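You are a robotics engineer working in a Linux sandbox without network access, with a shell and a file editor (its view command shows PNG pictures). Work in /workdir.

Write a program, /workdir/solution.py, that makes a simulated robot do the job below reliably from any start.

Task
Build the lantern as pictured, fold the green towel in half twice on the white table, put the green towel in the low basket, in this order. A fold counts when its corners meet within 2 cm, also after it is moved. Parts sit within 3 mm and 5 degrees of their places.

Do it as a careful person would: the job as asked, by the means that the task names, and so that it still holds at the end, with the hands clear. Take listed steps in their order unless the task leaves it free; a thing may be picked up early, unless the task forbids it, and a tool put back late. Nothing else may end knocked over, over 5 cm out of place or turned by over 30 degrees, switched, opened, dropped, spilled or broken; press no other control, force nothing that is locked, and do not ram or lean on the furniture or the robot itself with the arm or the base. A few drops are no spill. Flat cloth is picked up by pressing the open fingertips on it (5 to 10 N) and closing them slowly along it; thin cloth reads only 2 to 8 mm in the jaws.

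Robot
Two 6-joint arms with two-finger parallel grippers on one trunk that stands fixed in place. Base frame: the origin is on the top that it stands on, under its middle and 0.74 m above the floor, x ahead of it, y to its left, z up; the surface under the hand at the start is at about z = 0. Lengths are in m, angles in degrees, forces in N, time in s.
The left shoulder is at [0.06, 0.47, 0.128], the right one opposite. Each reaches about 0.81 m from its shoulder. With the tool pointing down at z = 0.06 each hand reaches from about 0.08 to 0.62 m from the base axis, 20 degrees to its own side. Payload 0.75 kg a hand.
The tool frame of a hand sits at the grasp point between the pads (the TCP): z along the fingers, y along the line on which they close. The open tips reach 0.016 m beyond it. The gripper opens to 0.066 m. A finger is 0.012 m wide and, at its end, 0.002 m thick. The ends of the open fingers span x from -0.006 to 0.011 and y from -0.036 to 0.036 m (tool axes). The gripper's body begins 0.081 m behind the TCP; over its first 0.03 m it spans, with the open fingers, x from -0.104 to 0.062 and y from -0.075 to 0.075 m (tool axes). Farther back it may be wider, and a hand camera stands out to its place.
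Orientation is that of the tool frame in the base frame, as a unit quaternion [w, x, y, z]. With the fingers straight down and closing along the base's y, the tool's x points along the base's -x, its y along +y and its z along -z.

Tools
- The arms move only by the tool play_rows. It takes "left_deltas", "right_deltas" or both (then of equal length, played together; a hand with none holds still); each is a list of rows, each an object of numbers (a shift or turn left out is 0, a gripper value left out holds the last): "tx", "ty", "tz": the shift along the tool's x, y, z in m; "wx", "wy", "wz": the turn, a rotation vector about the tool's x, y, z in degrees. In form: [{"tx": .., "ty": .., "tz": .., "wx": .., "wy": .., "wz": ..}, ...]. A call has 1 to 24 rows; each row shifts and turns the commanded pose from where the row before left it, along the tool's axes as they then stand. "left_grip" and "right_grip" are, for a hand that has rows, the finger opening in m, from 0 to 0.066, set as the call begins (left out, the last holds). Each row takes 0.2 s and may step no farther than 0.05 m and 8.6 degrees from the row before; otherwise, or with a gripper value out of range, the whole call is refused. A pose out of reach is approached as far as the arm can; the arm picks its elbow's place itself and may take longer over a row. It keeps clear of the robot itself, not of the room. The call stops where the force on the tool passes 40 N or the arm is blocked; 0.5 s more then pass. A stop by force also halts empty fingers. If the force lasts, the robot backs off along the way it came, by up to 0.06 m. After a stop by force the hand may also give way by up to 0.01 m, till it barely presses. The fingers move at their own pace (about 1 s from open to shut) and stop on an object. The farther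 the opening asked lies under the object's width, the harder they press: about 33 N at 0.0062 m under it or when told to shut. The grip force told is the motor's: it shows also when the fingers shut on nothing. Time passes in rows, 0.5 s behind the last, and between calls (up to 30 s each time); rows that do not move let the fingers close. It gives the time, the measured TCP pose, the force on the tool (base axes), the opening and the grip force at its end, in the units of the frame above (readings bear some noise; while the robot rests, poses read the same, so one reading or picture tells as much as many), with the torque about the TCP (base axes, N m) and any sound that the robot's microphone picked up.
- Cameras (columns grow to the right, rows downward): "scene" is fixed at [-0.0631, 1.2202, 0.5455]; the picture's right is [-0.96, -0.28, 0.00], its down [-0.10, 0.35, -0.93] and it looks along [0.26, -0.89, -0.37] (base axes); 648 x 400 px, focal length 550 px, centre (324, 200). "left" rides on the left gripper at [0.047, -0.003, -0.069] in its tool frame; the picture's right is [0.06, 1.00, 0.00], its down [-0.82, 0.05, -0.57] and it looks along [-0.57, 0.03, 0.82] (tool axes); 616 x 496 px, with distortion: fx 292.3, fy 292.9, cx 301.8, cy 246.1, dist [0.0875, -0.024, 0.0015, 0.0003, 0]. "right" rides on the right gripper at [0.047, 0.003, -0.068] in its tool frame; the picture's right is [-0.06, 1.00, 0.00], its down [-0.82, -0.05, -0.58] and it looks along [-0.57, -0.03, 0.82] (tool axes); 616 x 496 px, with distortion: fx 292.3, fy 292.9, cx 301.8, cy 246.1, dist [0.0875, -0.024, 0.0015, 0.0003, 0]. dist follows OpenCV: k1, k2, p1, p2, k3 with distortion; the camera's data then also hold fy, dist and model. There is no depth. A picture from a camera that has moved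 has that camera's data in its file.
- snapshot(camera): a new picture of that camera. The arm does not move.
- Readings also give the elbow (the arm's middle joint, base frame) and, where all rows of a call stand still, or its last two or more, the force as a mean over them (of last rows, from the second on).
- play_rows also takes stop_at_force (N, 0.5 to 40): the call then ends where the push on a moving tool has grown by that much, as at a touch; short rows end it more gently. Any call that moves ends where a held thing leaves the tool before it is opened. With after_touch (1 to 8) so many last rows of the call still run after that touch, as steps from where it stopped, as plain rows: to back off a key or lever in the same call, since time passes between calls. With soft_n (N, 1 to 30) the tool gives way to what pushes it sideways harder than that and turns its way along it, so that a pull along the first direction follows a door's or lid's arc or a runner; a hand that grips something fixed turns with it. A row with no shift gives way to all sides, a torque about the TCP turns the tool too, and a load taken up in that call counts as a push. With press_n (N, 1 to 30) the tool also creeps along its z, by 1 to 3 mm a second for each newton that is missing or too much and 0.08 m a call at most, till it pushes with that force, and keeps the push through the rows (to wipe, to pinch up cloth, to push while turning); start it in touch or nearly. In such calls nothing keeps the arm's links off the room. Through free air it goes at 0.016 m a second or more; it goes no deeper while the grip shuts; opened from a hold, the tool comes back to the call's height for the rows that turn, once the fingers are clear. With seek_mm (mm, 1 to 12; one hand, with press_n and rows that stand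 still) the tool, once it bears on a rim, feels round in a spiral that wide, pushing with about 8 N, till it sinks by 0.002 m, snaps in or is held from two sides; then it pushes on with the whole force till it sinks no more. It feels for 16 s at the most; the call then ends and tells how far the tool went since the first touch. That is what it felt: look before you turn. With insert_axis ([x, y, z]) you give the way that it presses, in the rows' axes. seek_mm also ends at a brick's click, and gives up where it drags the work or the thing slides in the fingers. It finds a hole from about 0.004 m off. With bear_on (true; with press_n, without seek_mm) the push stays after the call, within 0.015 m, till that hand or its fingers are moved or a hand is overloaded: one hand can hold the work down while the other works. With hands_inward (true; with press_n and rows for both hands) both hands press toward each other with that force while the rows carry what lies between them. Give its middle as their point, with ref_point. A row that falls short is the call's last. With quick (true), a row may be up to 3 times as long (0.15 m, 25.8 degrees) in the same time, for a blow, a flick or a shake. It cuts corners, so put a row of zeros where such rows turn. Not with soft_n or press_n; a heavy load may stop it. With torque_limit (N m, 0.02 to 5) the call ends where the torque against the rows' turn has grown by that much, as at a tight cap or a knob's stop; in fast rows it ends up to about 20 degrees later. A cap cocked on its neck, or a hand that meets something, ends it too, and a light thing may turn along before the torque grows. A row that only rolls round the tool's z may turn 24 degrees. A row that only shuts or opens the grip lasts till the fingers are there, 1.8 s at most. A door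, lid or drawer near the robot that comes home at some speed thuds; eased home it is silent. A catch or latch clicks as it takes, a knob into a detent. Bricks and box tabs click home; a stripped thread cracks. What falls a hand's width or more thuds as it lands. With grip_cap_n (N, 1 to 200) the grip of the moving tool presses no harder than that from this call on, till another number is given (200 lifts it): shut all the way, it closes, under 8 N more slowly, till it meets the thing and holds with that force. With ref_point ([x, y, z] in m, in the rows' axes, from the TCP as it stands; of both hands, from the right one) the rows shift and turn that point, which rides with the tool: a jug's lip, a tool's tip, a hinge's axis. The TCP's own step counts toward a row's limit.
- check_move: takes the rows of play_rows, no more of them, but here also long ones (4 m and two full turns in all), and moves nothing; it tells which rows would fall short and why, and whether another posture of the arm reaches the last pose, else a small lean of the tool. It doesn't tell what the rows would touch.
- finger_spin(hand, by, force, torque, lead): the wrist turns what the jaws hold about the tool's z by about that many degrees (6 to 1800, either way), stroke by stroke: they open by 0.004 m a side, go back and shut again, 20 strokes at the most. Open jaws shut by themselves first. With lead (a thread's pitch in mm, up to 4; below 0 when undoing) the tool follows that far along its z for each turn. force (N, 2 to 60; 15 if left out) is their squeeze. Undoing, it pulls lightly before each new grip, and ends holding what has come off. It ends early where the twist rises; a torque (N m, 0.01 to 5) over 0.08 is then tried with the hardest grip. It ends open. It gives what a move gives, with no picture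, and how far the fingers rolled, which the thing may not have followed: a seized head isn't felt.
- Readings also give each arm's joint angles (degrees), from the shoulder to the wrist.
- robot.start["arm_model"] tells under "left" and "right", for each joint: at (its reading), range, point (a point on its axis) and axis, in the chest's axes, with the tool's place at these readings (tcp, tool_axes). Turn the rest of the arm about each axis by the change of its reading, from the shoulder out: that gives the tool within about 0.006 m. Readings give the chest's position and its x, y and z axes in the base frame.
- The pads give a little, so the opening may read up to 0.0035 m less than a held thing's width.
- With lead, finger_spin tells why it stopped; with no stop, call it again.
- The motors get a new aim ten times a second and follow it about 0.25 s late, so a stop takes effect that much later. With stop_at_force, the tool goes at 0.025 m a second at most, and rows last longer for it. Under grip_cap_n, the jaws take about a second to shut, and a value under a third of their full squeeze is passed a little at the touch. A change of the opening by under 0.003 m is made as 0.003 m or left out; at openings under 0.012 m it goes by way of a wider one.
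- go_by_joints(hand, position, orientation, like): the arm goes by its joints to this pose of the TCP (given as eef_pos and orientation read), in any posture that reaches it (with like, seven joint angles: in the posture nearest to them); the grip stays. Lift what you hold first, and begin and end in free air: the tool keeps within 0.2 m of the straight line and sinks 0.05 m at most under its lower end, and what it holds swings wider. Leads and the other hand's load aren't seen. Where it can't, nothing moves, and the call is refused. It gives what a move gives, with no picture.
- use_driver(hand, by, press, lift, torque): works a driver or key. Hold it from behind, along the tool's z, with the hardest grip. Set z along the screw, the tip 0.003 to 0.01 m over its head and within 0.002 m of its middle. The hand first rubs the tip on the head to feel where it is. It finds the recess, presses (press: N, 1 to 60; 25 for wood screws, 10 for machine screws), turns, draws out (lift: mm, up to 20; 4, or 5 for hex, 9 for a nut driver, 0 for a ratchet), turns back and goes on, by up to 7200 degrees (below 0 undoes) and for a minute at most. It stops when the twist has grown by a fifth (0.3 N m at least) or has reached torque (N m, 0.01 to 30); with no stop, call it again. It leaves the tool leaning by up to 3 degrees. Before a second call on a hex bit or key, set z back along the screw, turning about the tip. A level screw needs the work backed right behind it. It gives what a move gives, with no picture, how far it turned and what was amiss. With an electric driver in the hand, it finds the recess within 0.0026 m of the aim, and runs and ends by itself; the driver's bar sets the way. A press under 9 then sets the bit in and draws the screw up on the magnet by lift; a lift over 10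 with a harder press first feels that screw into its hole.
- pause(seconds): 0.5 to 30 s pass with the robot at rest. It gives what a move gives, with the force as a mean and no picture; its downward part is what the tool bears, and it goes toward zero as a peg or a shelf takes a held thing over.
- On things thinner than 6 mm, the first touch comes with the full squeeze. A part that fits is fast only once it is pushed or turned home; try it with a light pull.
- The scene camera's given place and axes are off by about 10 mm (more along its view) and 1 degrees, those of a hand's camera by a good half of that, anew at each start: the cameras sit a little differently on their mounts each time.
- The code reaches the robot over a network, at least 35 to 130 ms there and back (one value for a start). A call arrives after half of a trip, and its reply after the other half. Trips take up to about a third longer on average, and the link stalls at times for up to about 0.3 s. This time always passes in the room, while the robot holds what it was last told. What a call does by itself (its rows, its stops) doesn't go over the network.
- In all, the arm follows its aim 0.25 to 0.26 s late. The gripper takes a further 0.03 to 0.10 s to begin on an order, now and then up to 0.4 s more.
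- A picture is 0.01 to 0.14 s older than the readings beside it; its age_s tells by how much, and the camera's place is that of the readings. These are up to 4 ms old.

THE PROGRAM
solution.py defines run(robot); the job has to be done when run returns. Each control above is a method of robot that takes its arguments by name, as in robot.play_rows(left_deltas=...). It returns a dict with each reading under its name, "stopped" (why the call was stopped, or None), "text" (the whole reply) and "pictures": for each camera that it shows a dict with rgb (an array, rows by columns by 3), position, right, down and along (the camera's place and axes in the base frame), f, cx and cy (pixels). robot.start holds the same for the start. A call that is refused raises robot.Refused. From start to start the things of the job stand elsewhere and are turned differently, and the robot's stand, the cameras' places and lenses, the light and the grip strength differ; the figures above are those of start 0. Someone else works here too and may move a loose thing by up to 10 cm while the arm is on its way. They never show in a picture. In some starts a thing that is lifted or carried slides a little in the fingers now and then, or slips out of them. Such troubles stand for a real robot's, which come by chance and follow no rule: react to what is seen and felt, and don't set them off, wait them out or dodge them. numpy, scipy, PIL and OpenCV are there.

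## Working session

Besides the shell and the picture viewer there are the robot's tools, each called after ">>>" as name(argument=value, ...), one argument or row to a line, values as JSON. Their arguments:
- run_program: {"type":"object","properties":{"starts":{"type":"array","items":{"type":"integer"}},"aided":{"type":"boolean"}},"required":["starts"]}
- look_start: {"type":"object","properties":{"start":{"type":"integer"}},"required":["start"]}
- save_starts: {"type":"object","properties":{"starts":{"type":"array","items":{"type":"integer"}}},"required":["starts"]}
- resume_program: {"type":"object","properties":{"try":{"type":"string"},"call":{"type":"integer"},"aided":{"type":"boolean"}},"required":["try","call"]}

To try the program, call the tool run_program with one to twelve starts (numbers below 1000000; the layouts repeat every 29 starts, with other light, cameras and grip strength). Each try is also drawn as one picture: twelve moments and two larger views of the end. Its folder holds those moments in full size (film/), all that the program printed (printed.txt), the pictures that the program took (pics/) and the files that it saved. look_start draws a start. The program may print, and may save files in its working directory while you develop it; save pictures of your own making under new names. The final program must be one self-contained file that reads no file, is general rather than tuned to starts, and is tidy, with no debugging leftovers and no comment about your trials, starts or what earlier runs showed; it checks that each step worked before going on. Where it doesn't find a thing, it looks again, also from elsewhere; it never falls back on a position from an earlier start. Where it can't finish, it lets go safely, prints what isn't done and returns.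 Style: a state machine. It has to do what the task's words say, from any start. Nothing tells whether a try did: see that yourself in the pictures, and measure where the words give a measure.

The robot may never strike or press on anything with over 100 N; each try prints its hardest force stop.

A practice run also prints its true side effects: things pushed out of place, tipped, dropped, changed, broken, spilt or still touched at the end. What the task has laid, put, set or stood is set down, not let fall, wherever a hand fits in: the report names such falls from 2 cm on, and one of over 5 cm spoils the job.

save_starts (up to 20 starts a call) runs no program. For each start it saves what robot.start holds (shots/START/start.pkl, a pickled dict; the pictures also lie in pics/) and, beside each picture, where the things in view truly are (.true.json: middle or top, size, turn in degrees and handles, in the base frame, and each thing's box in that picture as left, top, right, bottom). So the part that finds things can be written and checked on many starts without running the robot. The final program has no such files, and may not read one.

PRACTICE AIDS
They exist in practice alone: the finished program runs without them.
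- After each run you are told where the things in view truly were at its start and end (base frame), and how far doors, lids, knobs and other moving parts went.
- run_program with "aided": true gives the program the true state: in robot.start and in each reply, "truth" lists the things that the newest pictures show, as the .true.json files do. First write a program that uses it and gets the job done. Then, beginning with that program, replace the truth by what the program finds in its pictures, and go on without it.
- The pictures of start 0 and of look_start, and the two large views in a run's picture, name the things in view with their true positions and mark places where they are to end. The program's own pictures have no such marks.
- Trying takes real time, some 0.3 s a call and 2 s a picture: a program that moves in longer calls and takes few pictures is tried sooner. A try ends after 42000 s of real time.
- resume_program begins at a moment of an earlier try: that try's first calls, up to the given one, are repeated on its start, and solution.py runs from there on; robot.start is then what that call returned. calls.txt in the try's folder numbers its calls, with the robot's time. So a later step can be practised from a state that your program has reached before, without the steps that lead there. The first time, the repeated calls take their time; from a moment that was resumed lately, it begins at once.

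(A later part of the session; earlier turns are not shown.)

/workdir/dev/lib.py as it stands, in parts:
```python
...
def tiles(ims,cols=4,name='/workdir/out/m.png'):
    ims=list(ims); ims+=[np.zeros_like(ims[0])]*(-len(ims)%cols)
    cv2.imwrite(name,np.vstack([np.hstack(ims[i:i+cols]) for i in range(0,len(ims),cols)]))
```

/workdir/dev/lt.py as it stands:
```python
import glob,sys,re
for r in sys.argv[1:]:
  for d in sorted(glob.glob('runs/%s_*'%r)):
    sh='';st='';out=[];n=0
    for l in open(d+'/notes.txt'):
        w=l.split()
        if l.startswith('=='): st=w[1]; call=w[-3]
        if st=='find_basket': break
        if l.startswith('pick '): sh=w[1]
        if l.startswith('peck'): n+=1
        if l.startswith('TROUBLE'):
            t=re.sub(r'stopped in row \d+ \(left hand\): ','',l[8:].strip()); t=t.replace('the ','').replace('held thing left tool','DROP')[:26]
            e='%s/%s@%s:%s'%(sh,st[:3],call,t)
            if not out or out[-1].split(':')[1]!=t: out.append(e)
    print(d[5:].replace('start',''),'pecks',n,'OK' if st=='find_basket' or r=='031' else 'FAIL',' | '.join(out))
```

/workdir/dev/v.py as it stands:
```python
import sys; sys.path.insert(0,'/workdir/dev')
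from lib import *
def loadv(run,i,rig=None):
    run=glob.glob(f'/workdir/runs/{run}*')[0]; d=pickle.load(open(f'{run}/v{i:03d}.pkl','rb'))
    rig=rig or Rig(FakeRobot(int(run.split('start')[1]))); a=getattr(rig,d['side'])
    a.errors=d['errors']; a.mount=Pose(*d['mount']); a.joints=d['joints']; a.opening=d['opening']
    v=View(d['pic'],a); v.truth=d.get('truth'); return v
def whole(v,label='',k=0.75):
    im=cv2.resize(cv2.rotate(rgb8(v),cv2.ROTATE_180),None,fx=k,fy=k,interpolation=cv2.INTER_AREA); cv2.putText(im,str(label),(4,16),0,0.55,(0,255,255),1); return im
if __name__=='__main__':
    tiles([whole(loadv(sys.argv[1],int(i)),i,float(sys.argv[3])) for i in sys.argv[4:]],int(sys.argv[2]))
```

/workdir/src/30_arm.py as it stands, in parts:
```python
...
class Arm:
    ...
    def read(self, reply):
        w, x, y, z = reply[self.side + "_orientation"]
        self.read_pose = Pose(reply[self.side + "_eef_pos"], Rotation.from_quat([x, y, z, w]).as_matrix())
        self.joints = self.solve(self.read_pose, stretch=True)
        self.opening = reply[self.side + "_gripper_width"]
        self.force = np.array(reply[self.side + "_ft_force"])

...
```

```bash
cd /workdir; python3 dev/cy.py 102; python3 dev/lt.py 102; grep -h "^lean" runs/102*/notes.txt | tr '\n' ' '
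```

```text
197 8,7 -3,4 -2,-2 D -4,-5 -2,-8 -6,-9 w10 z 16 29 38 44 | 3 8 14 19 | sC yl 
197 4,2 -5,-4 -8,-11 D 10,5 9,3 7,1 w10 z 10 27 33 39 | 3 9 14 17 | sA yd 
197 14,7 4,-1 -1,-10 D 5,10 2,0 1,1 w10 z 3 26 31 37 | 3 6 12 16 | sB yn 
197 19,17 6,-1 0,-9 D 6,-5 1,-7 -3,-9 w10 z 11 36 34 39 | 3 3 11 12 | sC yd 
197 25,12 7,-8 -3,-18 D 0,7 6,7 7,10 w10 z 13 35 31 37 | 16 12 22 27 | sA yl b1 
198 1,3 5,15 3,-3 D -4,-8 -9,-17 -10,-19 w9 z 9 15 30 32 | 3 8 15 20 | sA yd 
198 -3,-5 -4,-2 -7,-22 D 3,4 2,-4 2,-4 w15 z 21 34 44 42 | 3 9 16 20 | sB yn 
198 0,-1 -2,-6 -5,-26 D 5,7 1,-6 4,-5 w14 z 10 16 24 27 | 3 7 15 20 | sC yl 
198 5,6 -1,-12 -1,-31 D 3,7 5,7 5,6 w15 z 5 16 17 24 | 3 6 16 20 | sA yn 
198 8,13 4,-5 4,-25 D -1,24 2,33 2,36 w15 z 7 28 29 31 | 9 7 15 29 | sB yd b1 
199 9,7 4,6 1,-1 D 0,-1 2,-3 -3,-1 w11 z 12 30 38 44 | 3 7 15 19 | sB yd 
199 9,6 6,3 -2,-2 D 3,0 0,-5 -2,-9 w10 z 8 31 35 42 | 3 7 15 18 | sC yn 
199 12,6 6,-2 -4,-11 D -8,-9 -8,-11 -7,-9 w10 z 9 34 37 41 | 3 9 15 18 | sA yl 
199 4,-3 -2,-13 -11,-20 D 3,4 0,-1 -1,-8 w11 z 9 34 37 42 | 3 9 14 19 | sB yn 
199 7,1 -2,-14 -12,-28 D -1,0 3,-2 2,-3 w11 z 12 37 35 34 | 7 12 20 23 | sC yn b1 
   200 TROUBLE stopped in row 6 (right hand): the force on the tool passed its limit at
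200 9,8 3,6 2,-4 D 0,0 0,0 0,0 w11 z 3 6 14 20 | 3 6 14 20 | sC yd 
   200 TROUBLE stopped in row 8 (right hand): the force on the tool passed its limit at
200 9,8 3,6 2,-4 D 0,0 0,0 0,0 w11 z 3 6 14 20 | 3 6 14 20 | sC yd 
   200 TROUBLE stopped in row 3 (right hand): the force on the tool passed its limit at
200 9,8 3,6 2,-4 D 0,0 0,0 0,0 w11 z 3 6 14 20 | 3 6 14 20 | sA yn 
   200 TROUBLE stopped in row 3 (right hand): the force on the tool passed its limit at
200 9,8 3,6 2,-4 D 0,0 0,0 0,0 w11 z 3 6 14 20 | 3 6 14 20 | sA yn 
   200 TROUBLE stopped in row 8 (right hand): the force on the tool passed its limit at
200 9,8 3,6 2,-4 D 0,0 0,0 0,0 w11 z 3 6 14 20 | 3 6 14 20 | sB yl 
   200 TROUBLE stopped in row 3 (right hand): the force on the tool passed its limit at
200 9,8 3,6 2,-4 D 0,0 0,0 0,0 w11 z 3 6 14 20 | 3 6 14 20 | sB yl 
   200 TROUBLE stopped in row 3 (right hand): the force on the tool passed its limit at
200 9,8 3,6 2,-4 D 0,0 0,0 0,0 w11 z 3 6 14 20 | 3 6 14 20 | sC yn 
   200 TROUBLE stopped in row 3 (right hand): the force on the tool passed its limit at
200 9,8 3,6 2,-4 D 0,0 0,0 0,0 w11 z 3 6 14 20 | 3 6 14 20 | sC yn 
   200 TROUBLE stopped in row 3 (right hand): the force on the tool passed its limit at
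200 9,8 3,6 2,-4 D -17,-17 -9,-9 2,2 w11 z 3 6 14 20 | 3 6 14 20 | sA yl b1 
   200 TROUBLE stopped in row 2 (right hand): the force on the tool passed its limit at
200 9,8 3,6 2,-4 D -17,-17 -9,-9 2,2 w11 z 3 6 14 20 | 3 6 14 20 | sA yl b1 
201 -4,4 -4,14 -4,-4 D 1,2 -1,-4 -5,-5 w10 z 6 13 25 32 | 3 9 14 21 | sA yn 
201 -3,6 -5,10 -9,-9 D -2,3 -5,-3 -7,-4 w11 z 12 32 41 36 | 3 9 16 21 | sB yl 
201 -5,9 -10,7 -16,-13 D 3,-1 5,-4 3,-3 w10 z 17 34 39 34 | 3 9 16 20 | sC yd 
201 -2,8 -5,3 -13,-16 D 1,-4 0,-9 0,-8 w11 z 8 30 37 34 | 6 28 35 30 | sA yl 
201 -1,4 -5,-6 -13,-24 D 11,10 12,7 11,5 w11 z 21 44 49 43 | 13 22 32 28 | sB yd b1 
202 17,8 2,4 0,-6 D 0,1 0,-2 -3,-5 w10 z 7 33 35 41 | 3 9 13 17 | sB yn 
202 17,9 2,2 -3,-11 D 9,4 9,3 7,6 w10 z 7 31 36 40 | 8 13 24 25 | sC yl 
202 26,13 11,5 4,-5 D -8,-7 -11,-17 -17,-24 w11 z 17 38 40 41 | 3 8 11 13 | sA yd 
202 18,6 0,-12 -13,-29 D -4,-2 -6,-6 -6,-4 w12 z 22 43 38 37 | 3 8 11 13 | sB yl 
202 14,4 -6,-18 -19,-33 D -13,-12 -14,-16 -7,-18 w11 z 11 38 31 29 | 7 13 15 20 | sC yn b1 
204 4,7 -4,5 -2,-2 D 4,7 7,5 3,4 w10 z 8 27 36 45 | 3 6 15 20 | sA yl 
204 8,14 3,10 1,2 D -1,-5 -3,-10 -7,-17 w10 z 7 27 35 41 | 3 7 15 20 | sB yd 
204 7,9 0,0 -6,-15 D 6,4 5,3 3,0 w11 z 4 25 32 32 | 3 7 16 20 | sC yn 
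204 13,13 5,3 -3,-15 D 4,-2 5,-7 6,-9 w10 z 5 31 34 31 | 3 8 16 20 | sA yd 
204 17,11 10,-4 3,-24 D 5,-2 2,-9 -3,-7 w11 z 13 40 41 38 | 7 10 19 24 | sB yd b1 
206 -6,4 -5,9 -4,-7 D 6,5 7,2 1,1 w11 z 7 29 43 41 | 3 7 15 23 | sC yl 
206 0,9 2,11 -3,-6 D 4,-1 8,2 9,3 w11 z 4 30 44 48 | 3 5 14 27 | sA yd 
206 4,8 10,13 6,-3 D 8,8 2,-3 -3,-5 w10 z 20 35 48 45 | 3 4 16 20 | sB yn 
206 12,16 12,10 3,-8 D -1,-9 -2,-8 -7,-8 w11 z 4 33 37 34 | 3 5 19 19 | sC yd 
206 11,7 10,2 -4,-16 D 3,5 1,-4 5,-6 w10 z 16 35 42 37 | 7 9 20 24 | sA yl b1 
207 7,7 6,8 2,-7 D 3,2 5,-3 3,-7 w10 z 9 27 37 38 | 3 6 16 23 | sA yd 
207 10,9 11,5 5,-14 D 7,3 4,1 1,1 w9 z 21 38 44 42 | 3 6 17 21 | sB yn 
207 17,12 15,6 6,-13 D 1,-2 6,1 1,3 w10 z 11 36 39 32 | 3 5 20 25 | sC yl 
207 18,10 21,7 7,-10 D 1,-1 -4,-5 -6,-6 w9 z 19 39 43 40 | 3 11 23 23 | sA yn 
207 19,9 17,2 1,-16 D 0,-1 -3,-12 3,-13 w10 z 12 37 42 40 | 7 11 21 25 | sB yd b1 
   208 TROUBLE stopped in row 8 (right hand): the force on the tool passed its limit at
208 4,6 9,8 5,-8 D 0,0 0,0 0,0 w10 z 3 6 21 21 | 3 6 21 21 | sB yd 
   208 TROUBLE stopped in row 2 (right hand): the force on the tool passed its limit at
208 4,6 9,8 5,-8 D 0,0 0,0 0,0 w10 z 3 6 21 21 | 3 6 21 21 | sB yd 
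   208 TROUBLE stopped in row 2 (right hand): the force on the tool passed its limit at
208 4,6 9,8 5,-8 D 0,0 0,0 0,0 w10 z 3 6 21 21 | 3 6 21 21 | sC yn 
   208 TROUBLE stopped in row 8 (right hand): the force on the tool passed its limit at
208 4,6 9,8 5,-8 D 0,0 0,0 0,0 w10 z 3 6 21 21 | 3 6 21 21 | sC yn 
   208 TROUBLE stopped in row 2 (right hand): the force on the tool passed its limit at
208 4,6 9,8 5,-8 D 0,0 0,0 0,0 w10 z 3 6 21 21 | 3 6 21 21 | sA yl 
   208 TROUBLE stopped in row 2 (right hand): the force on the tool passed its limit at
208 4,6 9,8 5,-8 D 0,0 0,0 0,0 w10 z 3 6 21 21 | 3 6 21 21 | sA yl 
   208 TROUBLE stopped in row 8 (right hand): the force on the tool passed its limit at
208 4,6 9,8 5,-8 D 0,0 0,0 0,0 w10 z 3 6 21 21 | 3 6 21 21 | sB yn 
   208 TROUBLE stopped in row 8 (right hand): the force on the tool passed its limit at
208 4,6 9,8 5,-8 D 0,0 0,0 0,0 w10 z 3 6 21 21 | 3 6 21 21 | sB yn 
   208 TROUBLE stopped in row 8 (right hand): the force on the tool passed its limit at
208 4,6 9,8 5,-8 D -10,-10 -17,-17 3,3 w10 z 3 6 21 21 | 3 6 21 21 | sC yn b1 
   208 TROUBLE stopped in row 8 (right hand): the force on the tool passed its limit at
208 4,6 9,8 5,-8 D -10,-10 -17,-17 3,3 w10 z 3 6 21 21 | 3 6 21 21 | sC yn b1 
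102_197 pecks 5 OK band/pic@115:DROP
102_198 pecks 5 OK 
102_199 pecks 5 OK crown/fit@152:DROP | crown/che@156:crown does not sit in its 
102_200 pecks 6 OK 
102_201 pecks 6 OK 
102_202 pecks 6 OK 
102_203 pecks 4 FAIL cup/fit@66:DROP | cup/che@71:cup does not sit in its pl | cup/pic@81:cup has been moved | glass/pic@157:a finger has come down on  | band/pic@192:fingers have missed band | crown/fit@265:DROP | crown/che@269:crown does not sit in its  | crown/fit@290:DROP | crown/che@294:crown does not sit in its  | crown/pic@302:crown is not in sight
102_204 pecks 5 OK 
102_205 pecks 2 FAIL glass/fit@101:DROP | glass/che@105:glass does not sit in its  | glass/pic@115:glass is not in sight
102_206 pecks 5 OK 
102_207 pecks 5 OK foot/pla@38:DROP | foot/pla@50:foot has been moved | cup/pic@74:cup has been moved | band/pic@147:fingers have missed band
102_208 pecks 8 OK cup/fit@85:DROP | band/pic@149:fingers have missed band | band/pic@164:DROP | crown/pic@202:crown is not held as it sh | crown/put@214:DROP
lean 30 lean 30 lean 30 lean 30 lean 30 lean 30 lean 30 lean 30 
```

```bash
cd /workdir; grep -h "^pinch right edge" runs/102*/notes.txt | sed 's/  */ /g' | awk '{print $(NF-2),$NF}' | tr '\n' ';'; echo; for s in 200 208; do awk '/== pick_up_towel/{f=1} f' runs/102_start$s/notes.txt | grep -v TRUTH | sed 's/  */ /g' | cut -c1-200 | head -12; done; head -3 runs/102_start208/calls.txt | cut -c1-300; grep -n -i "stopped" runs/102_start208/calls.txt | tail -3 | cut -c1-400
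```

```text
-3 3.3;0 3.1;-9 4.2;-12 4.3;0 3.2;0 2.1;-3 2.3;-6 2.5;-12 3.0;-15 3.1;0 1.7;0 1.7;0 1.9;0 1.6;0 1.7;-3 0.6;-3 0.3;-3 0.6;0 0.2;-3 0.5;-3 1.0;-6 0.9;0 0.3;0 0.1;0 0.5;0 2.7;0 3.0;-3 3.0;-3 3.3;-6 3.3;-3 2.9;0 3.1;-3 3.4;0 3.0;0 3.3;0 3.5;-3 4.1;0 3.6;0 3.5;0 3.6;
== pick_up_towel call 360 real 827
== cyc {'s':'C','y':'d'} call 361 real 0
# 99
# 100
spread 2 353.0 [271.9 55. ] -0.3 [199.8 -56. ] [350.1 -72.2] [342. 174.2] [195.8 174.1]
# 101
corner [193.8 -52. ] 454.0 358.0 0.95 0.96
STOPPED 369 stopped in row 6 (right hand): the force on the tool passed its limit at 40 N (the readings are from after the stop); the commanded pose is now the measured one
TROUBLE stopped in row 6 (right hand): the force on the tool passed its limit at 40 N (the readings are from after the stop)
== cyc {'s':'C','y':'d'} call 372 real 0
# 102
# 103
== pick_up_towel call 426 real 937
== cyc {'s':'B','y':'d'} call 427 real 0
# 107
# 108
spread 2 356.7 [271.6 -54.5] 1.8 [ 202. -174.2] [ 354.3 -165.9] [336.1 56.1] [194. 66.2]
# 109
corner [ 199. -172.2] 458.0 356.0 0.94 0.95
STOPPED 440 stopped in row 8 (right hand): the force on the tool passed its limit at 40 N (the readings are from after the stop); the commanded pose is now the measured one
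TROUBLE stopped in row 8 (right hand): the force on the tool passed its limit at 40 N (the readings are from after the stop)
== cyc {'s':'B','y':'d'} call 443 real 0
# 110
# 111
1 2.8 s play_rows
2 4.8 s play_rows
3 4.9 s snapshot
```

```bash
cd /workdir; python3 dev/st.py 102 | grep -v "cyc@" | grep -v "pick_up" | cut -c1-200; python3 dev/st.py 093 | grep "fold_" | cut -c1-200
```

```text
start197 !! open(l0.0 l0.0 l0.0 !the fingers have missed the towe! 18) let_(18) open(l5.2 18) open(r4.5 9) slid(9)
   fold_once@299 F13 F14 w8.5/4.1 g-6,-1 g-2,-7 | 1-0 7,-7 2-3 -4,-10 top 20  seen 7,-1 7,-7  seen -2,-9 1,-8
   fold_twice@338 F1 w7.6 g-6,1 | 8,-7 -3,-4 -2,2 MAX 13 top 38  seen -2,14 -5,14
start198  open(l0.0 l0.0 l0.0 !the fingers have missed the towe! 18) let_(18) open(l0.2 l0.0 l0.0 !the fingers have missed the towe! 18) let_(18) open(l3.7 18) open(r3.5 10) slid(10)
   fold_once@335 F9 F8 w5.7/4.1 g-0,1 g-2,2 | 1-0 1,-3 2-3 -1,-6 top 19  seen 1,0 3,-2  seen -1,-3 2,-4
   fold_twice@383 F9 w9.2 g-0,2 | 1,-3 5,-15 3,3 MAX 18 top 52  seen -5,29 1,9
start199 !! open(l5.1 18) open(r4.8 10) slid(10)
   fold_once@289 F8 F12 w7.3/3.9 g-7,-1 g1,-7 | 1-0 9,-7 2-3 -3,-10 top 20  seen 9,2 8,-4  seen -2,-8 1,-6
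   fold_twice@340 F-1 w8.9 g2,-11 | 9,-7 4,-6 1,1 MAX 11 top 42  seen -4,15 -2,10
start200  open(l3.4 18) open(r4.8 9) slid(9)
   fold_once@287 F8 F10 w2.8/6.0 g-0,-2 g-1,-3 | 1-0 9,-8 2-3 -1,-10 top 20  seen 7,1 8,-7  seen 1,-9 4,-10
   fold_twice@330 F2 w10.0 g-4,12 | 9,-8 3,-6 2,4 MAX 13 top 47  seen -3,12 -4,17
start201  open(l0.0 l4.5 18) open(r3.8 9) slid(9)
   fold_once@264 F9 F9 w4.0/6.1 g-11,3 g1,0 | 1-0 -2,-5 2-3 -2,-5 top 20  seen 2,0 1,-2  seen -3,-3 -2,-4
   fold_twice@311 F11 w9.4 g1,15 | -4,-4 -4,-14 -4,4 MAX 18 top 41  seen 1,23 1,16
start202  open(l4.0 18) open(r5.3 9) slid(9)
   fold_once@267 F2 F10 w2.6/4.0 g-17,5 g-1,-3 | 1-0 17,-8 2-3 -5,-12 top 21  seen 16,-1 17,-7  seen -2,-10 2,-8
   fold_twice@305 F3 w11.6 g0,-13 | 17,-8 2,-4 0,6 MAX 22 top 40  seen 0,15 0,19
start203 !!!!!!!!!!!!!! END end
start204  open(l0.0 l3.8 18) open(r3.5 28) slid(11)
   fold_once@288 F6 F10 w6.7/3.8 g-3,-4 g0,-3 | 1-0 4,-6 2-3 -4,-11 top 21  seen 3,0 6,-6  seen -1,-9 1,-9
   fold_twice@337 F0 w9.9 g-1,-6 | 4,-7 -4,-5 -2,2 MAX 10 top 45  seen 0,14 -4,14
start205 !!!!!!! END end
start206  open(l4.0 18) open(r4.0 10) slid(10)
   fold_once@251 F10 F10 w5.9/4.3 g-6,2 g-1,-1 | 1-0 -5,-3 2-3 -3,-8 top 21  seen 0,1 1,1  seen -2,-6 2,-6
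   fold_twice@295 F3 w9.6 g-3,7 | -6,-4 -5,-9 -4,7 MAX 16 top 46  seen -1,22 -1,18
start207 !!!! open(l0.0 l3.3 18) open(r3.7 10) slid(10)
   fold_once@316 F11 F11 w7.8/4.1 g-8,-1 g4,-1 | 1-0 6,-7 2-3 -2,-10 top 19  seen 7,1 9,-4  seen -1,-8 -1,-6
   fold_twice@362 F-1 w8.9 g-1,-3 | 7,-7 6,-8 2,7 MAX 15 top 50  seen -3,24 2,12
start208 !!!!!! open(l4.3 18) open(r5.5 10) slid(10)
   fold_once@344 F11 F10 w8.2/4.1 g-5,-3 g-2,-6 | 1-0 4,-6 2-3 0,-9 top 19  seen 5,1 7,-2  seen -1,-8 2,-7
   fold_twice@394 F5 w9.4 g-1,-1 | 4,-6 9,-8 5,8 MAX 16 top 49  seen 0,23 0,14
   fold_once@303 F3 F11 w7.0/4.1 g-6,0 g-1,-5 | 1-0 6,-4 2-3 -1,-9 top 19  seen 7,1 9,-2  seen -1,-8 0,-7
   fold_twice@351 F8 w9.9 g2,-3 | 6,-5 3,-2 2,10 MAX 15 top 50  seen -3,20 -3,16
   fold_once@257 F9 F13 w8.3/4.1 g-6,1 g1,0 | 1-0 3,-4 2-3 0,-8 top 19  seen 4,0 5,-1  seen 0,-7 3,-6
   fold_twice@306 F4 w9.3 g2,-3 | 3,-4 4,-7 1,10 MAX 17 top 50  seen -6,26 -4,15
   fold_once@317 F11 F11 w4.1/6.7 g-2,-4 g-4,-7 | 1-0 -1,-8 2-3 -8,-8 top 23  seen 2,-1 0,-3  seen -3,-7 -2,-10
   fold_twice@365 F12 w10.6 g2,-6 | -3,-8 -6,-13 0,1 MAX 15 top 36  seen 7,23 3,15
   fold_once@310 F12 F12 w7.8/4.0 g-3,-2 g1,-1 | 1-0 0,-6 2-3 -1,-8 top 20  seen 1,1 1,-2  seen 0,-7 2,-6
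   fold_twice@354 F0 w8.9 g-0,-6 | 1,-6 2,-16 -2,1 MAX 17 top 44  seen -5,26 -3,10
   fold_once@290 F9 F10 w7.6/4.1 g-8,-1 g1,1 | 1-0 2,-4 2-3 0,-7 top 18  seen 2,2 4,-2  seen 3,-3 5,-4
   fold_twice@336 F-0 w9.4 g2,1 | 2,-4 9,-10 4,8 MAX 18 top 46  seen 0,24 0,13
   fold_once@277 F5 F11 w8.4/3.9 g-8,-0 g-1,-4 | 1-0 4,-5 2-3 -2,-9 top 20  seen 3,1 6,-2  seen -2,-7 1,-6
   fold_twice@319 F-0 w9.2 g-0,-0 | 3,-5 -1,-8 -2,3 MAX 11 top 44  seen -3,19 -5,10
   fold_once@340 F3 F10 w6.4/6.4 g-1,-2 g-6,-3 | 1-0 -5,-3 2-3 -1,-7 top 20  seen 0,1 0,-1  seen 1,-4 4,-4
   fold_twice@382 F4 w9.0 g2,-6 | -7,-4 -6,-9 -7,7 MAX 16 top 46  seen -4,22 -4,16
   fold_once@246 !a corner of the towel is not whe! | 1-0 293,0 2-3 296,-3 top 7 let_(7)
   fold_once@256 F10 F12 w4.1/4.3 g-5,1 g3,-2 | 1-0 2,-6 2-3 1,-7 top 18  seen 5,0 4,-4  seen 3,-7 4,-8
   fold_twice@296 F5 !stopped in row 2 (left hand): th! | 2,-4 11,445 14,451 MAX 455 top 25 let_(18)
   fold_twice@321 F-1 !stopped in row 2 (left hand): th! | 2,-4 14,438 17,447 MAX 451 top 27 let_(18)
   fold_twice@346 F-3 w9.2 g-1,1 | 0,-4 5,-6 1,6 MAX 12 top 39  seen -1,12 -2,19
   fold_once@239 F8 F10 w4.1/4.1 g-0,-4 g-0,-1 | 1-0 -5,-5 2-3 -2,-7 top 22  seen 0,-1 -2,-2  seen -1,-6 2,-7
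   fold_twice@290 F5 w9.2 g-4,-8 | -7,-5 -8,-17 -8,-1 MAX 18 top 41  seen -2,24 -2,14
   fold_once@284 F11 F6 w8.2/3.9 g-8,-1 g-5,-11 | 1-0 3,-3 2-3 -3,-7 top 21  seen 5,2 5,0  seen -4,-7 0,-6
   fold_twice@335 F12 w9.4 g0,-4 | 3,-5 5,-4 5,10 MAX 15 top 51  seen 1,21 1,16
   fold_once@317 F4 F13 w4.0/4.2 g-7,1 g-1,-2 | 1-0 -2,-4 2-3 -2,-8 top 21  seen 4,0 3,-4  seen -3,-6 0,-6
   fold_twice@360 F7 w11.2 g-1,-6 | -3,-5 -3,-8 -4,5 MAX 13 top 37  seen -2,19 -3,16
```

```bash
cd /workdir; awk '/pick crown/{f=1} f' runs/102_start203/notes.txt | sed 's/  */ /g' | cut -c1-110 | tr '\n' ';' | cut -c1-3000; echo; sed -n 60,284p src/40_parts.py
```

```text
pick crown -34.0 0 [379.9 215.5 0. ] [0.88 0.88];# 79;pick crown -34.0 0 [379.5 215.6 0.4] [1.00 0.97];gripped 63.2 [ 0.4 0.2 -1.2] [ 1.9 -1.8 9.6];# 80;held [ 2.8 0. 23.1] [ 0.3 -0.2] [0.97 0.82] 63.2;== fit_part call 265 real 428;STOPPED 266 stopped in row 6 (left hand): the held thing left the tool; the commanded pose is now the measured;TROUBLE stopped in row 6 (left hand): the held thing left the tool;== put_back call 266 real 430;== check_part call 269 real 433;# 81;# 82;foot [430.2 452.4 -1.3] [1.00 0.59];after None None None;# 83;foot [430.3 452.8 -0.8] [0.93 0.55];after None None None;# 84;foot [429.3 452.1 -1.1] [1.00 0.59];after None None None;TROUBLE the crown does not sit in its place;== put_back call 276 real 441;== pick_part call 280 real 445;# 85;pick crown -40.4 0 [365.5 196.9 0.9] [0.78 0.72];# 86;pick crown -40.4 0 [365.4 196.5 0.5] [1.00 0.95];gripped 61.1 [0.2 0.4 0. ] [-0.8 0.4 6.7];# 87;held [ 2.2 0. 24.4] [ 0.4 -0.1] [0.99 0.83] 61.1;== fit_part call 290 real 459;STOPPED 291 stopped in row 13 (left hand): the held thing left the tool; the commanded pose is now the measure;TROUBLE stopped in row 13 (left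 hand): the held thing left the tool;== put_back call 291 real 463;== check_part call 294 real 468;# 88;# 89;foot [441.4 461.8 -0.7] [0.84 0.39];after None None None;# 90;foot [441.6 462.6 -0.8] [0.94 0.55];after [ 3.8 -6.6 3.3] 18.4 [0.91 0.85];TROUBLE the crown does not sit in its place;== put_back call 299 real 474;== pick_part call 302 real 477;# 91;# 92;# 93;# 94;# 95;# 96;# 97;# 98;# 99;# 100;# 101;# 102;# 103;# 104;# 105;# 106;# 107;# 108;# 109;# 110;# 111;TROUBLE the crown is not in sight;== put_back call 345 real 538;== pick_part call 348 real 541;# 112;# 113;# 114;# 115;# 116;# 117;# 118;# 119;# 120;# 121;# 122;# 123;# 124;# 125;# 126;# 127;# 128;# 129;# 130;# 131;# 132;TROUBLE the crown is not in sight;== put_back call 391 real 597;== pick_part call 394 real 601;# 133;# 134;# 135;# 136;# 137;# 138;# 139;# 140;# 141;# 142;# 143;# 144;# 145;# 146;# 147;# 148;# 149;# 150;# 151;# 152;# 153;TROUBLE the crown is not in sight;== end put_back call 437 real 657;

        behind, nearest = np.tile(TABLE_COLOUR, (len(points), 1)), np.full(len(points), np.inf)
        for other, place in others.items():
            met = other.met_at(place.inward(view.camera.p), place.inward(pose.outward(points + away * MM)))
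            behind[met < nearest], nearest = other.colour, np.minimum(met, nearest)
        step = (behind - shape.colour) / (np.minimum(behind, shape.colour) + 0.06) * (free | np.isinf(nearest))[:, None]
        pixels, ahead, beside = (view.project(pose.outward(points + 0.0001 * shift)) for shift in (0, along, away))
        normals = unit(ahead - pixels)[:, ::-1] * [1, -1]
        normals *= np.sign(((beside - pixels) * normals).sum(1, keepdims=True))
        if close and shape is TEALIGHT:            # brightness gives a finer edge, but may rise or fall there
            outside, inside = (sample(view.light, pixels + side * 2.5 * normals)[:, 1] for side in (1, -1))
            clear = np.abs(outside - inside) > 0.12 * inside
            step[clear] = np.outer(np.sign(outside - inside), [0, 0.6, 0, 0])[clear]
        strongest = np.eye(4)[np.abs(step).argmax(1)]
        keep = (nearest > 1) & (np.abs(step).max(1) > 0.3)
        self.whole = len(points)
        self.points, self.pixels, self.normals = points[keep], pixels[keep], normals[keep]
        self.mix, self.strength = (strongest * np.sign(step))[keep], np.abs(step).max(1)[keep]


class Sighting:
    """A part's outline fitted to a picture."""

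    def __init__(self, view, shape, pose, match, extent):
        self.view, self.shape, self.pose = view, shape, pose
        self.match = match                 # share of the visible outline that lies on edges
        self.extent = extent               # share of the whole outline that does
        self.in_camera = view.camera.inverse() * pose


def best_shift(view, shape, guess, others, shifts, pitch):
    """The guess moved by that one of the shifts at which the outline matches the picture best."""
    outline = Outline(view, shape, guess, others)
    every = slice(None, None, len(outline.points) // 45 + 1)
    normals, mix = outline.normals[every], outline.mix[every]
    pixels = view.project(guess.outward(outline.points[every]) + shifts[:, None])
    reach = max(2.5, 0.8 * pitch * view.focal[0] / length(guess.p - view.camera.p))
    outside, inside = ((sample(view.channels, pixels + side * reach * normals) * mix).sum(2) for side in (1, -1))
    step = np.log((np.abs(outside) + 0.04) / (np.abs(inside) + 0.04)) * mix.sum(1) / np.log1p(outline.strength[every])
    shown = view.shows(pixels)
    return guess.shifted(shifts[((np.clip(step, -0.7, 0.7) * shown).sum(1) / (shown.sum(1) + 6)).argmax()])


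def search_table(view, shape, guess, others, slack):
    if len(Outline(view, shape, guess, others).points) < 14:
        return guess
    return best_shift(view, shape, guess, others, Chart((-slack, -slack), (slack, slack), 0.003).points().reshape(-1, 3), 0.003)


def search_near(view, shape, guess, others, slack):
    ray = guess.p - view.camera.p
    pixel = length(ray) / view.focal[0]
    across = unit(np.cross(ray, view.camera.R[:, 1]))
    aside = np.linspace(-slack, slack, min(2 * int(slack / pixel / 2.5) + 3, 41))
    deeper = np.linspace(-1.5 * slack, 1.5 * slack, 2 * int(slack / pixel * shape.radius / length(ray) / 2) + 3)
    grid = np.stack(np.meshgrid(aside, aside, deeper), -1).reshape(-1, 3)
    shifts = grid @ np.array([across, np.cross(across, unit(ray)), unit(ray)])
    return best_shift(view, shape, guess, others, shifts, aside[1] - aside[0])


def sight(view, shape, guess, others=None, slack=0.0, lean=0.3, least=0.6):
    """Fits a part near a guessed pose that may be off by `slack` and tilted by `lean`; None if it is not there."""
    others = others or {}
    middle = view.camera.inward(guess.p)
    if middle[2] < 0.5 * length(middle) or len(Outline(view, shape, guess, others).points) < 14:
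        return None
    start = pose = search_near(view, shape, guess, others, slack) if slack else guess
    prior, change = np.array([1 / 6, 1 / 6, 1 / 6, 1 / lean, 1 / lean]), np.zeros(5)

    def placed(change):
        return start * Pose.of(np.r_[change, 0])

    for reach in (6, 4, 2, 2):
        outline = Outline(view, shape, pose, others, close=reach == 2)
        if len(outline.points) < 14:
            return None
        found, contrast = find_steps(view.channels, outline.pixels, outline.normals, outline.mix, reach)
        found -= outline.normals * outline.mix[:, 3:]          # a colour spreads by about a pixel
        shown = view.shows(outline.pixels) & view.shows(found)
        good = shown & (contrast > (0.008 if shape.glossy else 0.04) * outline.strength)

        def gaps(change):
            return ((view.project(placed(change).outward(outline.points)) - found) * outline.normals).sum(1)

        misfit = gaps(change)
        slopes = np.stack([(gaps(change + 0.01 * axis) - misfit) / 0.01 for axis in np.eye(5)], 1)
        step = np.zeros(5)
        for scale in (reach, reach / 2, reach / 3, reach / 4):
            weights = good / (1 + ((misfit + slopes @ step) / scale) ** 2)
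            step = -np.linalg.solve(slopes.T * weights @ slopes + np.diag(prior ** 2),
                                    slopes.T @ (weights * misfit) + prior ** 2 * change)
        change = change + step
        pose = placed(change)
    hits = (good & (np.abs(gaps(change)) < 0.6 + 0.0003 * view.focal[0] / middle[2])).sum()
    if hits < 14 or hits < least * shown.sum():
        return None
    return Sighting(view, shape, pose, hits / shown.sum(), hits / outline.whole)


def is_warm(light):
    return light[..., 0] > 1.6 * light[..., 2] + 0.004


def colour_fits(sighting):
    """Whether the picture has the part's colour where the fitted part is, and not where it is open."""
    view, shape, pose = sighting.view, sighting.shape, sighting.pose
    points = np.array([direction(angle) * share * shape.radius + UP * shape.height * 0.8
                       for share in np.linspace(0.1, 0.95, 12) for angle in range(0, 360, 20)])
    pixels = view.project(pose.outward(points))
    shown = view.shows(pixels)
    solid = np.isfinite(shape.met_at(pose.inward(view.camera.p), points))[shown]
    light = sample(view.light, pixels)[shown]
    if solid.sum() < 12:
        return False
    red, green, blue = np.median(light[solid], axis=0)
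    if shape is TEALIGHT:
        return red > 0.2 and 0.55 * red < blue < red and np.std(light[:, 1]) < 0.3 * green
    if shape is GLASS:                     # much of it may only mirror the room
        return np.mean((light[:, 0] > 0.13) & (light[:, 0] > 2.5 * light[:, 1])) > 0.2
    if np.mean(is_warm(light) == solid) < 0.8:
        return False
    if shape is CUP:
        return green > 0.035 and green > 5 * blue and red < 2.7 * green
    return red < 0.17


def spot_parts(view, shapes, slack):
    """Sightings of these parts, standing anywhere on the table in the view."""
    chart = Chart(view.camera.p - 0.6, view.camera.p + 0.6, 0.003)
    image, valid = view.from_above(chart, 0.015)
    red, blue = image[..., 0], image[..., 2]
    warm = cv2.morphologyEx(np.uint8(is_warm(image) & valid), cv2.MORPH_CLOSE, disc(2))
    bright = blurred(red, 1.5)
    waxy = (blurred(blue, 1.0) < 0.88 * blurred(red, 1.0)) & (blue > 0.65 * red) & (blue > 0.25)
    pale = np.uint8((waxy | (bright > 1.08 * cv2.morphologyEx(bright, cv2.MORPH_OPEN, disc(11)) + 0.03) & (blue > 0.4)) & valid)
    sightings = []
    for mask, kinds in ((warm, set(shapes) - {TEALIGHT}), (cv2.erode(pale, disc(3)), set(shapes) & {TEALIGHT})):
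        for contour in cv2.findContours(mask, cv2.RETR_EXTERNAL, cv2.CHAIN_APPROX_NONE)[0]:
            (column, row), radius = cv2.minEnclosingCircle(contour)
            ray = at_height(chart.place([row, column]), 0.015) - view.camera.p
            found = []
            for shape in kinds:
                if (0.2 if shape is TEALIGHT else 0.6) < radius * chart.step / shape.radius < (3.2 if shape is GLASS else 1.8):
                    middle = view.camera.p + ray * (shape.height / 2 - view.camera.p[2]) / ray[2]
                    found.append(sight(view, shape, Pose(at_height(middle, 0)), slack=0.015 + 0.2 * slack, least=0.72))
            found = [s for s in found if s and s.extent > 0.45 and abs(s.pose.p[2]) < slack and colour_fits(s)]
            if found:
                sightings.append(max(found, key=lambda s: s.match + 0.2 * s.extent))
    return sightings


def agreed(sightings, within):
    """Of the sightings of each part, those that agree best on where it stands."""
    kept = []
    for shape in PARTS:
        own = [s for s in sightings if s.shape is shape]
        groups = [[s for s in own if length(s.pose.p - middle.pose.p) < within] for middle in own]
        kept += max(groups, key=lambda group: sum(s.match * s.extent for s in group), default=[])
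    return kept


def calibrate(arms, sightings, known):
    """Fits the arms' errors so that all sightings of a part meet on the table; gives the parts' places."""
    shapes = [shape for shape in PARTS if shape not in known and any(s.shape is shape for s in sightings)]
    views = list({id(s.view): s.view for s in sightings}.values())
    spread = np.tile([3, 3, 3, 3, 3, 3, 2, 2, 2, 0.3, 0.3, 0.3], len(arms))
    middles = np.array([s.in_camera.outward(UP * s.shape.height / 2) for s in sightings])
    ranges = np.linalg.norm(middles, axis=1)
    radii = np.array([s.shape.radius * s.view.focal[0] for s in sightings]) / ranges
    weights = np.array([min(1.0, s.extent + 0.1) ** 2 for s in sightings])[:, None]

    def unpack(values):
        errors = dict(zip(arms, values[:len(spread)].reshape(-1, 12)))
        places = values[len(spread):-1].reshape(-1, 2) * MM
        return errors, {**known, **{shape: at_height(xy, 0) for shape, xy in zip(shapes, places)}}

    def misfit(values):
        errors, places = unpack(values)
        cameras = {id(v): v.arm.true_pose(v.joints, errors[v.arm]) * v.arm.mount for v in views}
        expected = np.array([cameras[id(s.view)].inward(places[s.shape] + UP * s.shape.height / 2) for s in sightings])
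        aside = (unit(expected) - unit(middles)) / 0.003
        size = (np.log(np.linalg.norm(expected, axis=1) / ranges) * radii - values[-1]) / 0.4
        return np.r_[(np.c_[aside, size] * weights).ravel(), values[:len(spread)] / spread, values[-1] / 0.3]

    start = [np.median([s.pose.p[:2] for s in sightings if s.shape is shape], axis=0) / MM for shape in shapes]
    values = np.concatenate([arm.errors for arm in arms] + start + [[0.0]])
    for loss, scale in (("soft_l1", 3.0), ("cauchy", 2.0)):
        fit = least_squares(misfit, values, loss=loss, f_scale=scale, max_nfev=25)
        values = fit.x
    errors, places = unpack(values)
    for arm in arms:
        arm.errors = errors[arm]
    return places


def is_green(light):
    return (light[..., 1] > 1.22 * light[..., 0]) & (light[..., 1] > 1.08 * light[..., 2]) & (light[..., 1] > 0.04)


class Ground:
    """A map of the table round the parts: where it is bare, and where other things stand."""

    def __init__(self, views, parts, shoulder):
        self.chart = chart = Chart((-0.1, -0.2), (0.8, 0.85), 0.005)
        points = chart.points()
        seen, bare, green = np.zeros((3, *chart.shape))
        for view in views:
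            covered = np.zeros((view.height, view.width), np.uint8)
            for shape, place in parts.items():
                hull = [place + direction(angle) * (shape.radius + 0.012) + UP * height
                        for angle in range(0, 360, 20) for height in (0, shape.height)]
                if view.camera.inward(place)[2] > 0.1:
                    cv2.fillConvexPoly(covered, cv2.convexHull(np.int32(view.project(np.array(hull)))), 1)
            pixels = view.project(points)
            light = sample(view.light, pixels)
            valid = view.shows(pixels) & (sample(covered, pixels) == 0) & (np.linalg.norm(points - view.camera.p, axis=2) < 0.62)
            seen += valid
            bare += valid & (light.min(2) > 0.3) & (light.min(2) > 0.75 * light.max(2))
            green += valid & is_green(light)
        towel = cv2.morphologyEx(np.uint8(green > 0.5 * seen), cv2.MORPH_OPEN, disc(2))
        self.towel_side = points[towel > 0, 1].max(initial=chart.low[1])
        taken = (bare + green < 0.7 * seen) & (cv2.dilate(towel, disc(3)) == 0)
        base = np.linalg.norm(points[..., :2] - shoulder[:2], axis=2) < 0.14
        taken = cv2.morphologyEx(np.uint8(taken & ~base), cv2.MORPH_OPEN, np.ones((2, 2)))
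        self.room = (cv2.distanceTransform(1 - taken, cv2.DIST_L2, 5) - cv2.distanceTransform(taken, cv2.DIST_L2, 5)) * chart.step
        self.bare_room = cv2.distanceTransform(np.uint8((seen > 0) & (taken == 0) & ~base), cv2.DIST_L2, 5) * chart.step
```

```bash
cd /workdir; python3 - <<'E'
import sys; sys.path.insert(0,'/workdir/dev')
from v import *
import re
def first(run,after):
    L=open(glob.glob(f'/workdir/runs/{run}*')[0]+'/notes.txt').read(); i=L.index(after); return int(re.search(r'# (\d+)',L[i:]).group(1))
a=first('102_start205','glass does not sit'); b=60
print(a)
ims=[whole(loadv('102_start203',i),i,0.6) for i in (89,90,91)]+[whole(loadv('102_start205',i),i,0.6) for i in (a,a+1,a+2)]+[whole(loadv('093_start191',i),i,0.6) for i in (b,b+1,b+2)]
tiles(ims,3)
print([x for x in loadv('102_start205',a).truth if 'glass' in x['name']]); print([x for x in loadv('102_start203',91).truth if 'crown' in x['name']])
E
sed -n 1,105p src/10_geometry.py | grep -A6 "def hand_axes\|def of\|def tilt\|def turned\|def toward"; grep -n "def \|^class " src/20_camera.py
```

```text
41
[{'name': 'lantern glass', 'centre': [0.302, 0.313, 0.031], 'size': [0.062, 0.062, 0.07], 'yaw': 115.0, 'tilt': 90, 'foot_top_z': [-0.007, 0.069]}]
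[{'name': 'lantern crown', 'centre': [0.448, 0.459, 0.104], 'size': [0.064, 0.064, 0.025], 'yaw': 0.0, 'tilt': 18, 'foot_top_z': [0.08, 0.128]}]
def turned(vector):
    """Rotation matrix of a rotation vector in degrees."""
    return cv2.Rodrigues(np.radians(np.asarray(vector, float)))[0]


def turn_of(R):
    """Rotation vector in degrees of a rotation matrix."""
--
def hand_axes(yaw, lean=0.0):
    """Fingers down, the camera looking toward `yaw`, the tips leaning that way by `lean`."""
    return about_z(yaw) @ about_y(180 - lean)


class Pose:
    def __init__(self, p=(0, 0, 0), R=None):
--
    def of(vector):
        """From a shift in mm and a rotation vector in degrees."""
        return Pose(np.asarray(vector[:3]) * MM, turned(vector[3:]))

    def __mul__(self, other):
        return Pose(self.p + self.R @ other.p, self.R @ other.R)

--
    def toward(self, other, share):
        return Pose(self.p + (other.p - self.p) * share, self.R @ turned(turn_of(self.R.T @ other.R) * share))

    def tilt(self):
        return float(np.degrees(np.arccos(np.clip(self.R[2, 2], -1, 1))))

4:def sample(image, pixels):
11:def blurred(image, sigma):
15:def disc(radius):
19:def find_steps(image, pixels, normals, mix, reach):
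39:def finger_points(points, side, opening):
43:class View:
46:    def __init__(self, picture, arm):
59:    def place(self):
74:    def pixels(self, points):
84:    def project(self, points):
87:    def shows(self, pixels):
90:    def from_above(self, chart, z=0.0):
96:class Chart:
99:    def __init__(self, low, high, step):
103:    def points(self, z=0.0):
107:    def place(self, cells):
110:    def cell(self, points):
113:    def lookup(self, image, points):
117:def find_mount(views, nominal):
122:    def outline(start):
129:    def mount(error):
132:    def drawn(error, points, ahead, sides):
150:        def misfit(e):
```

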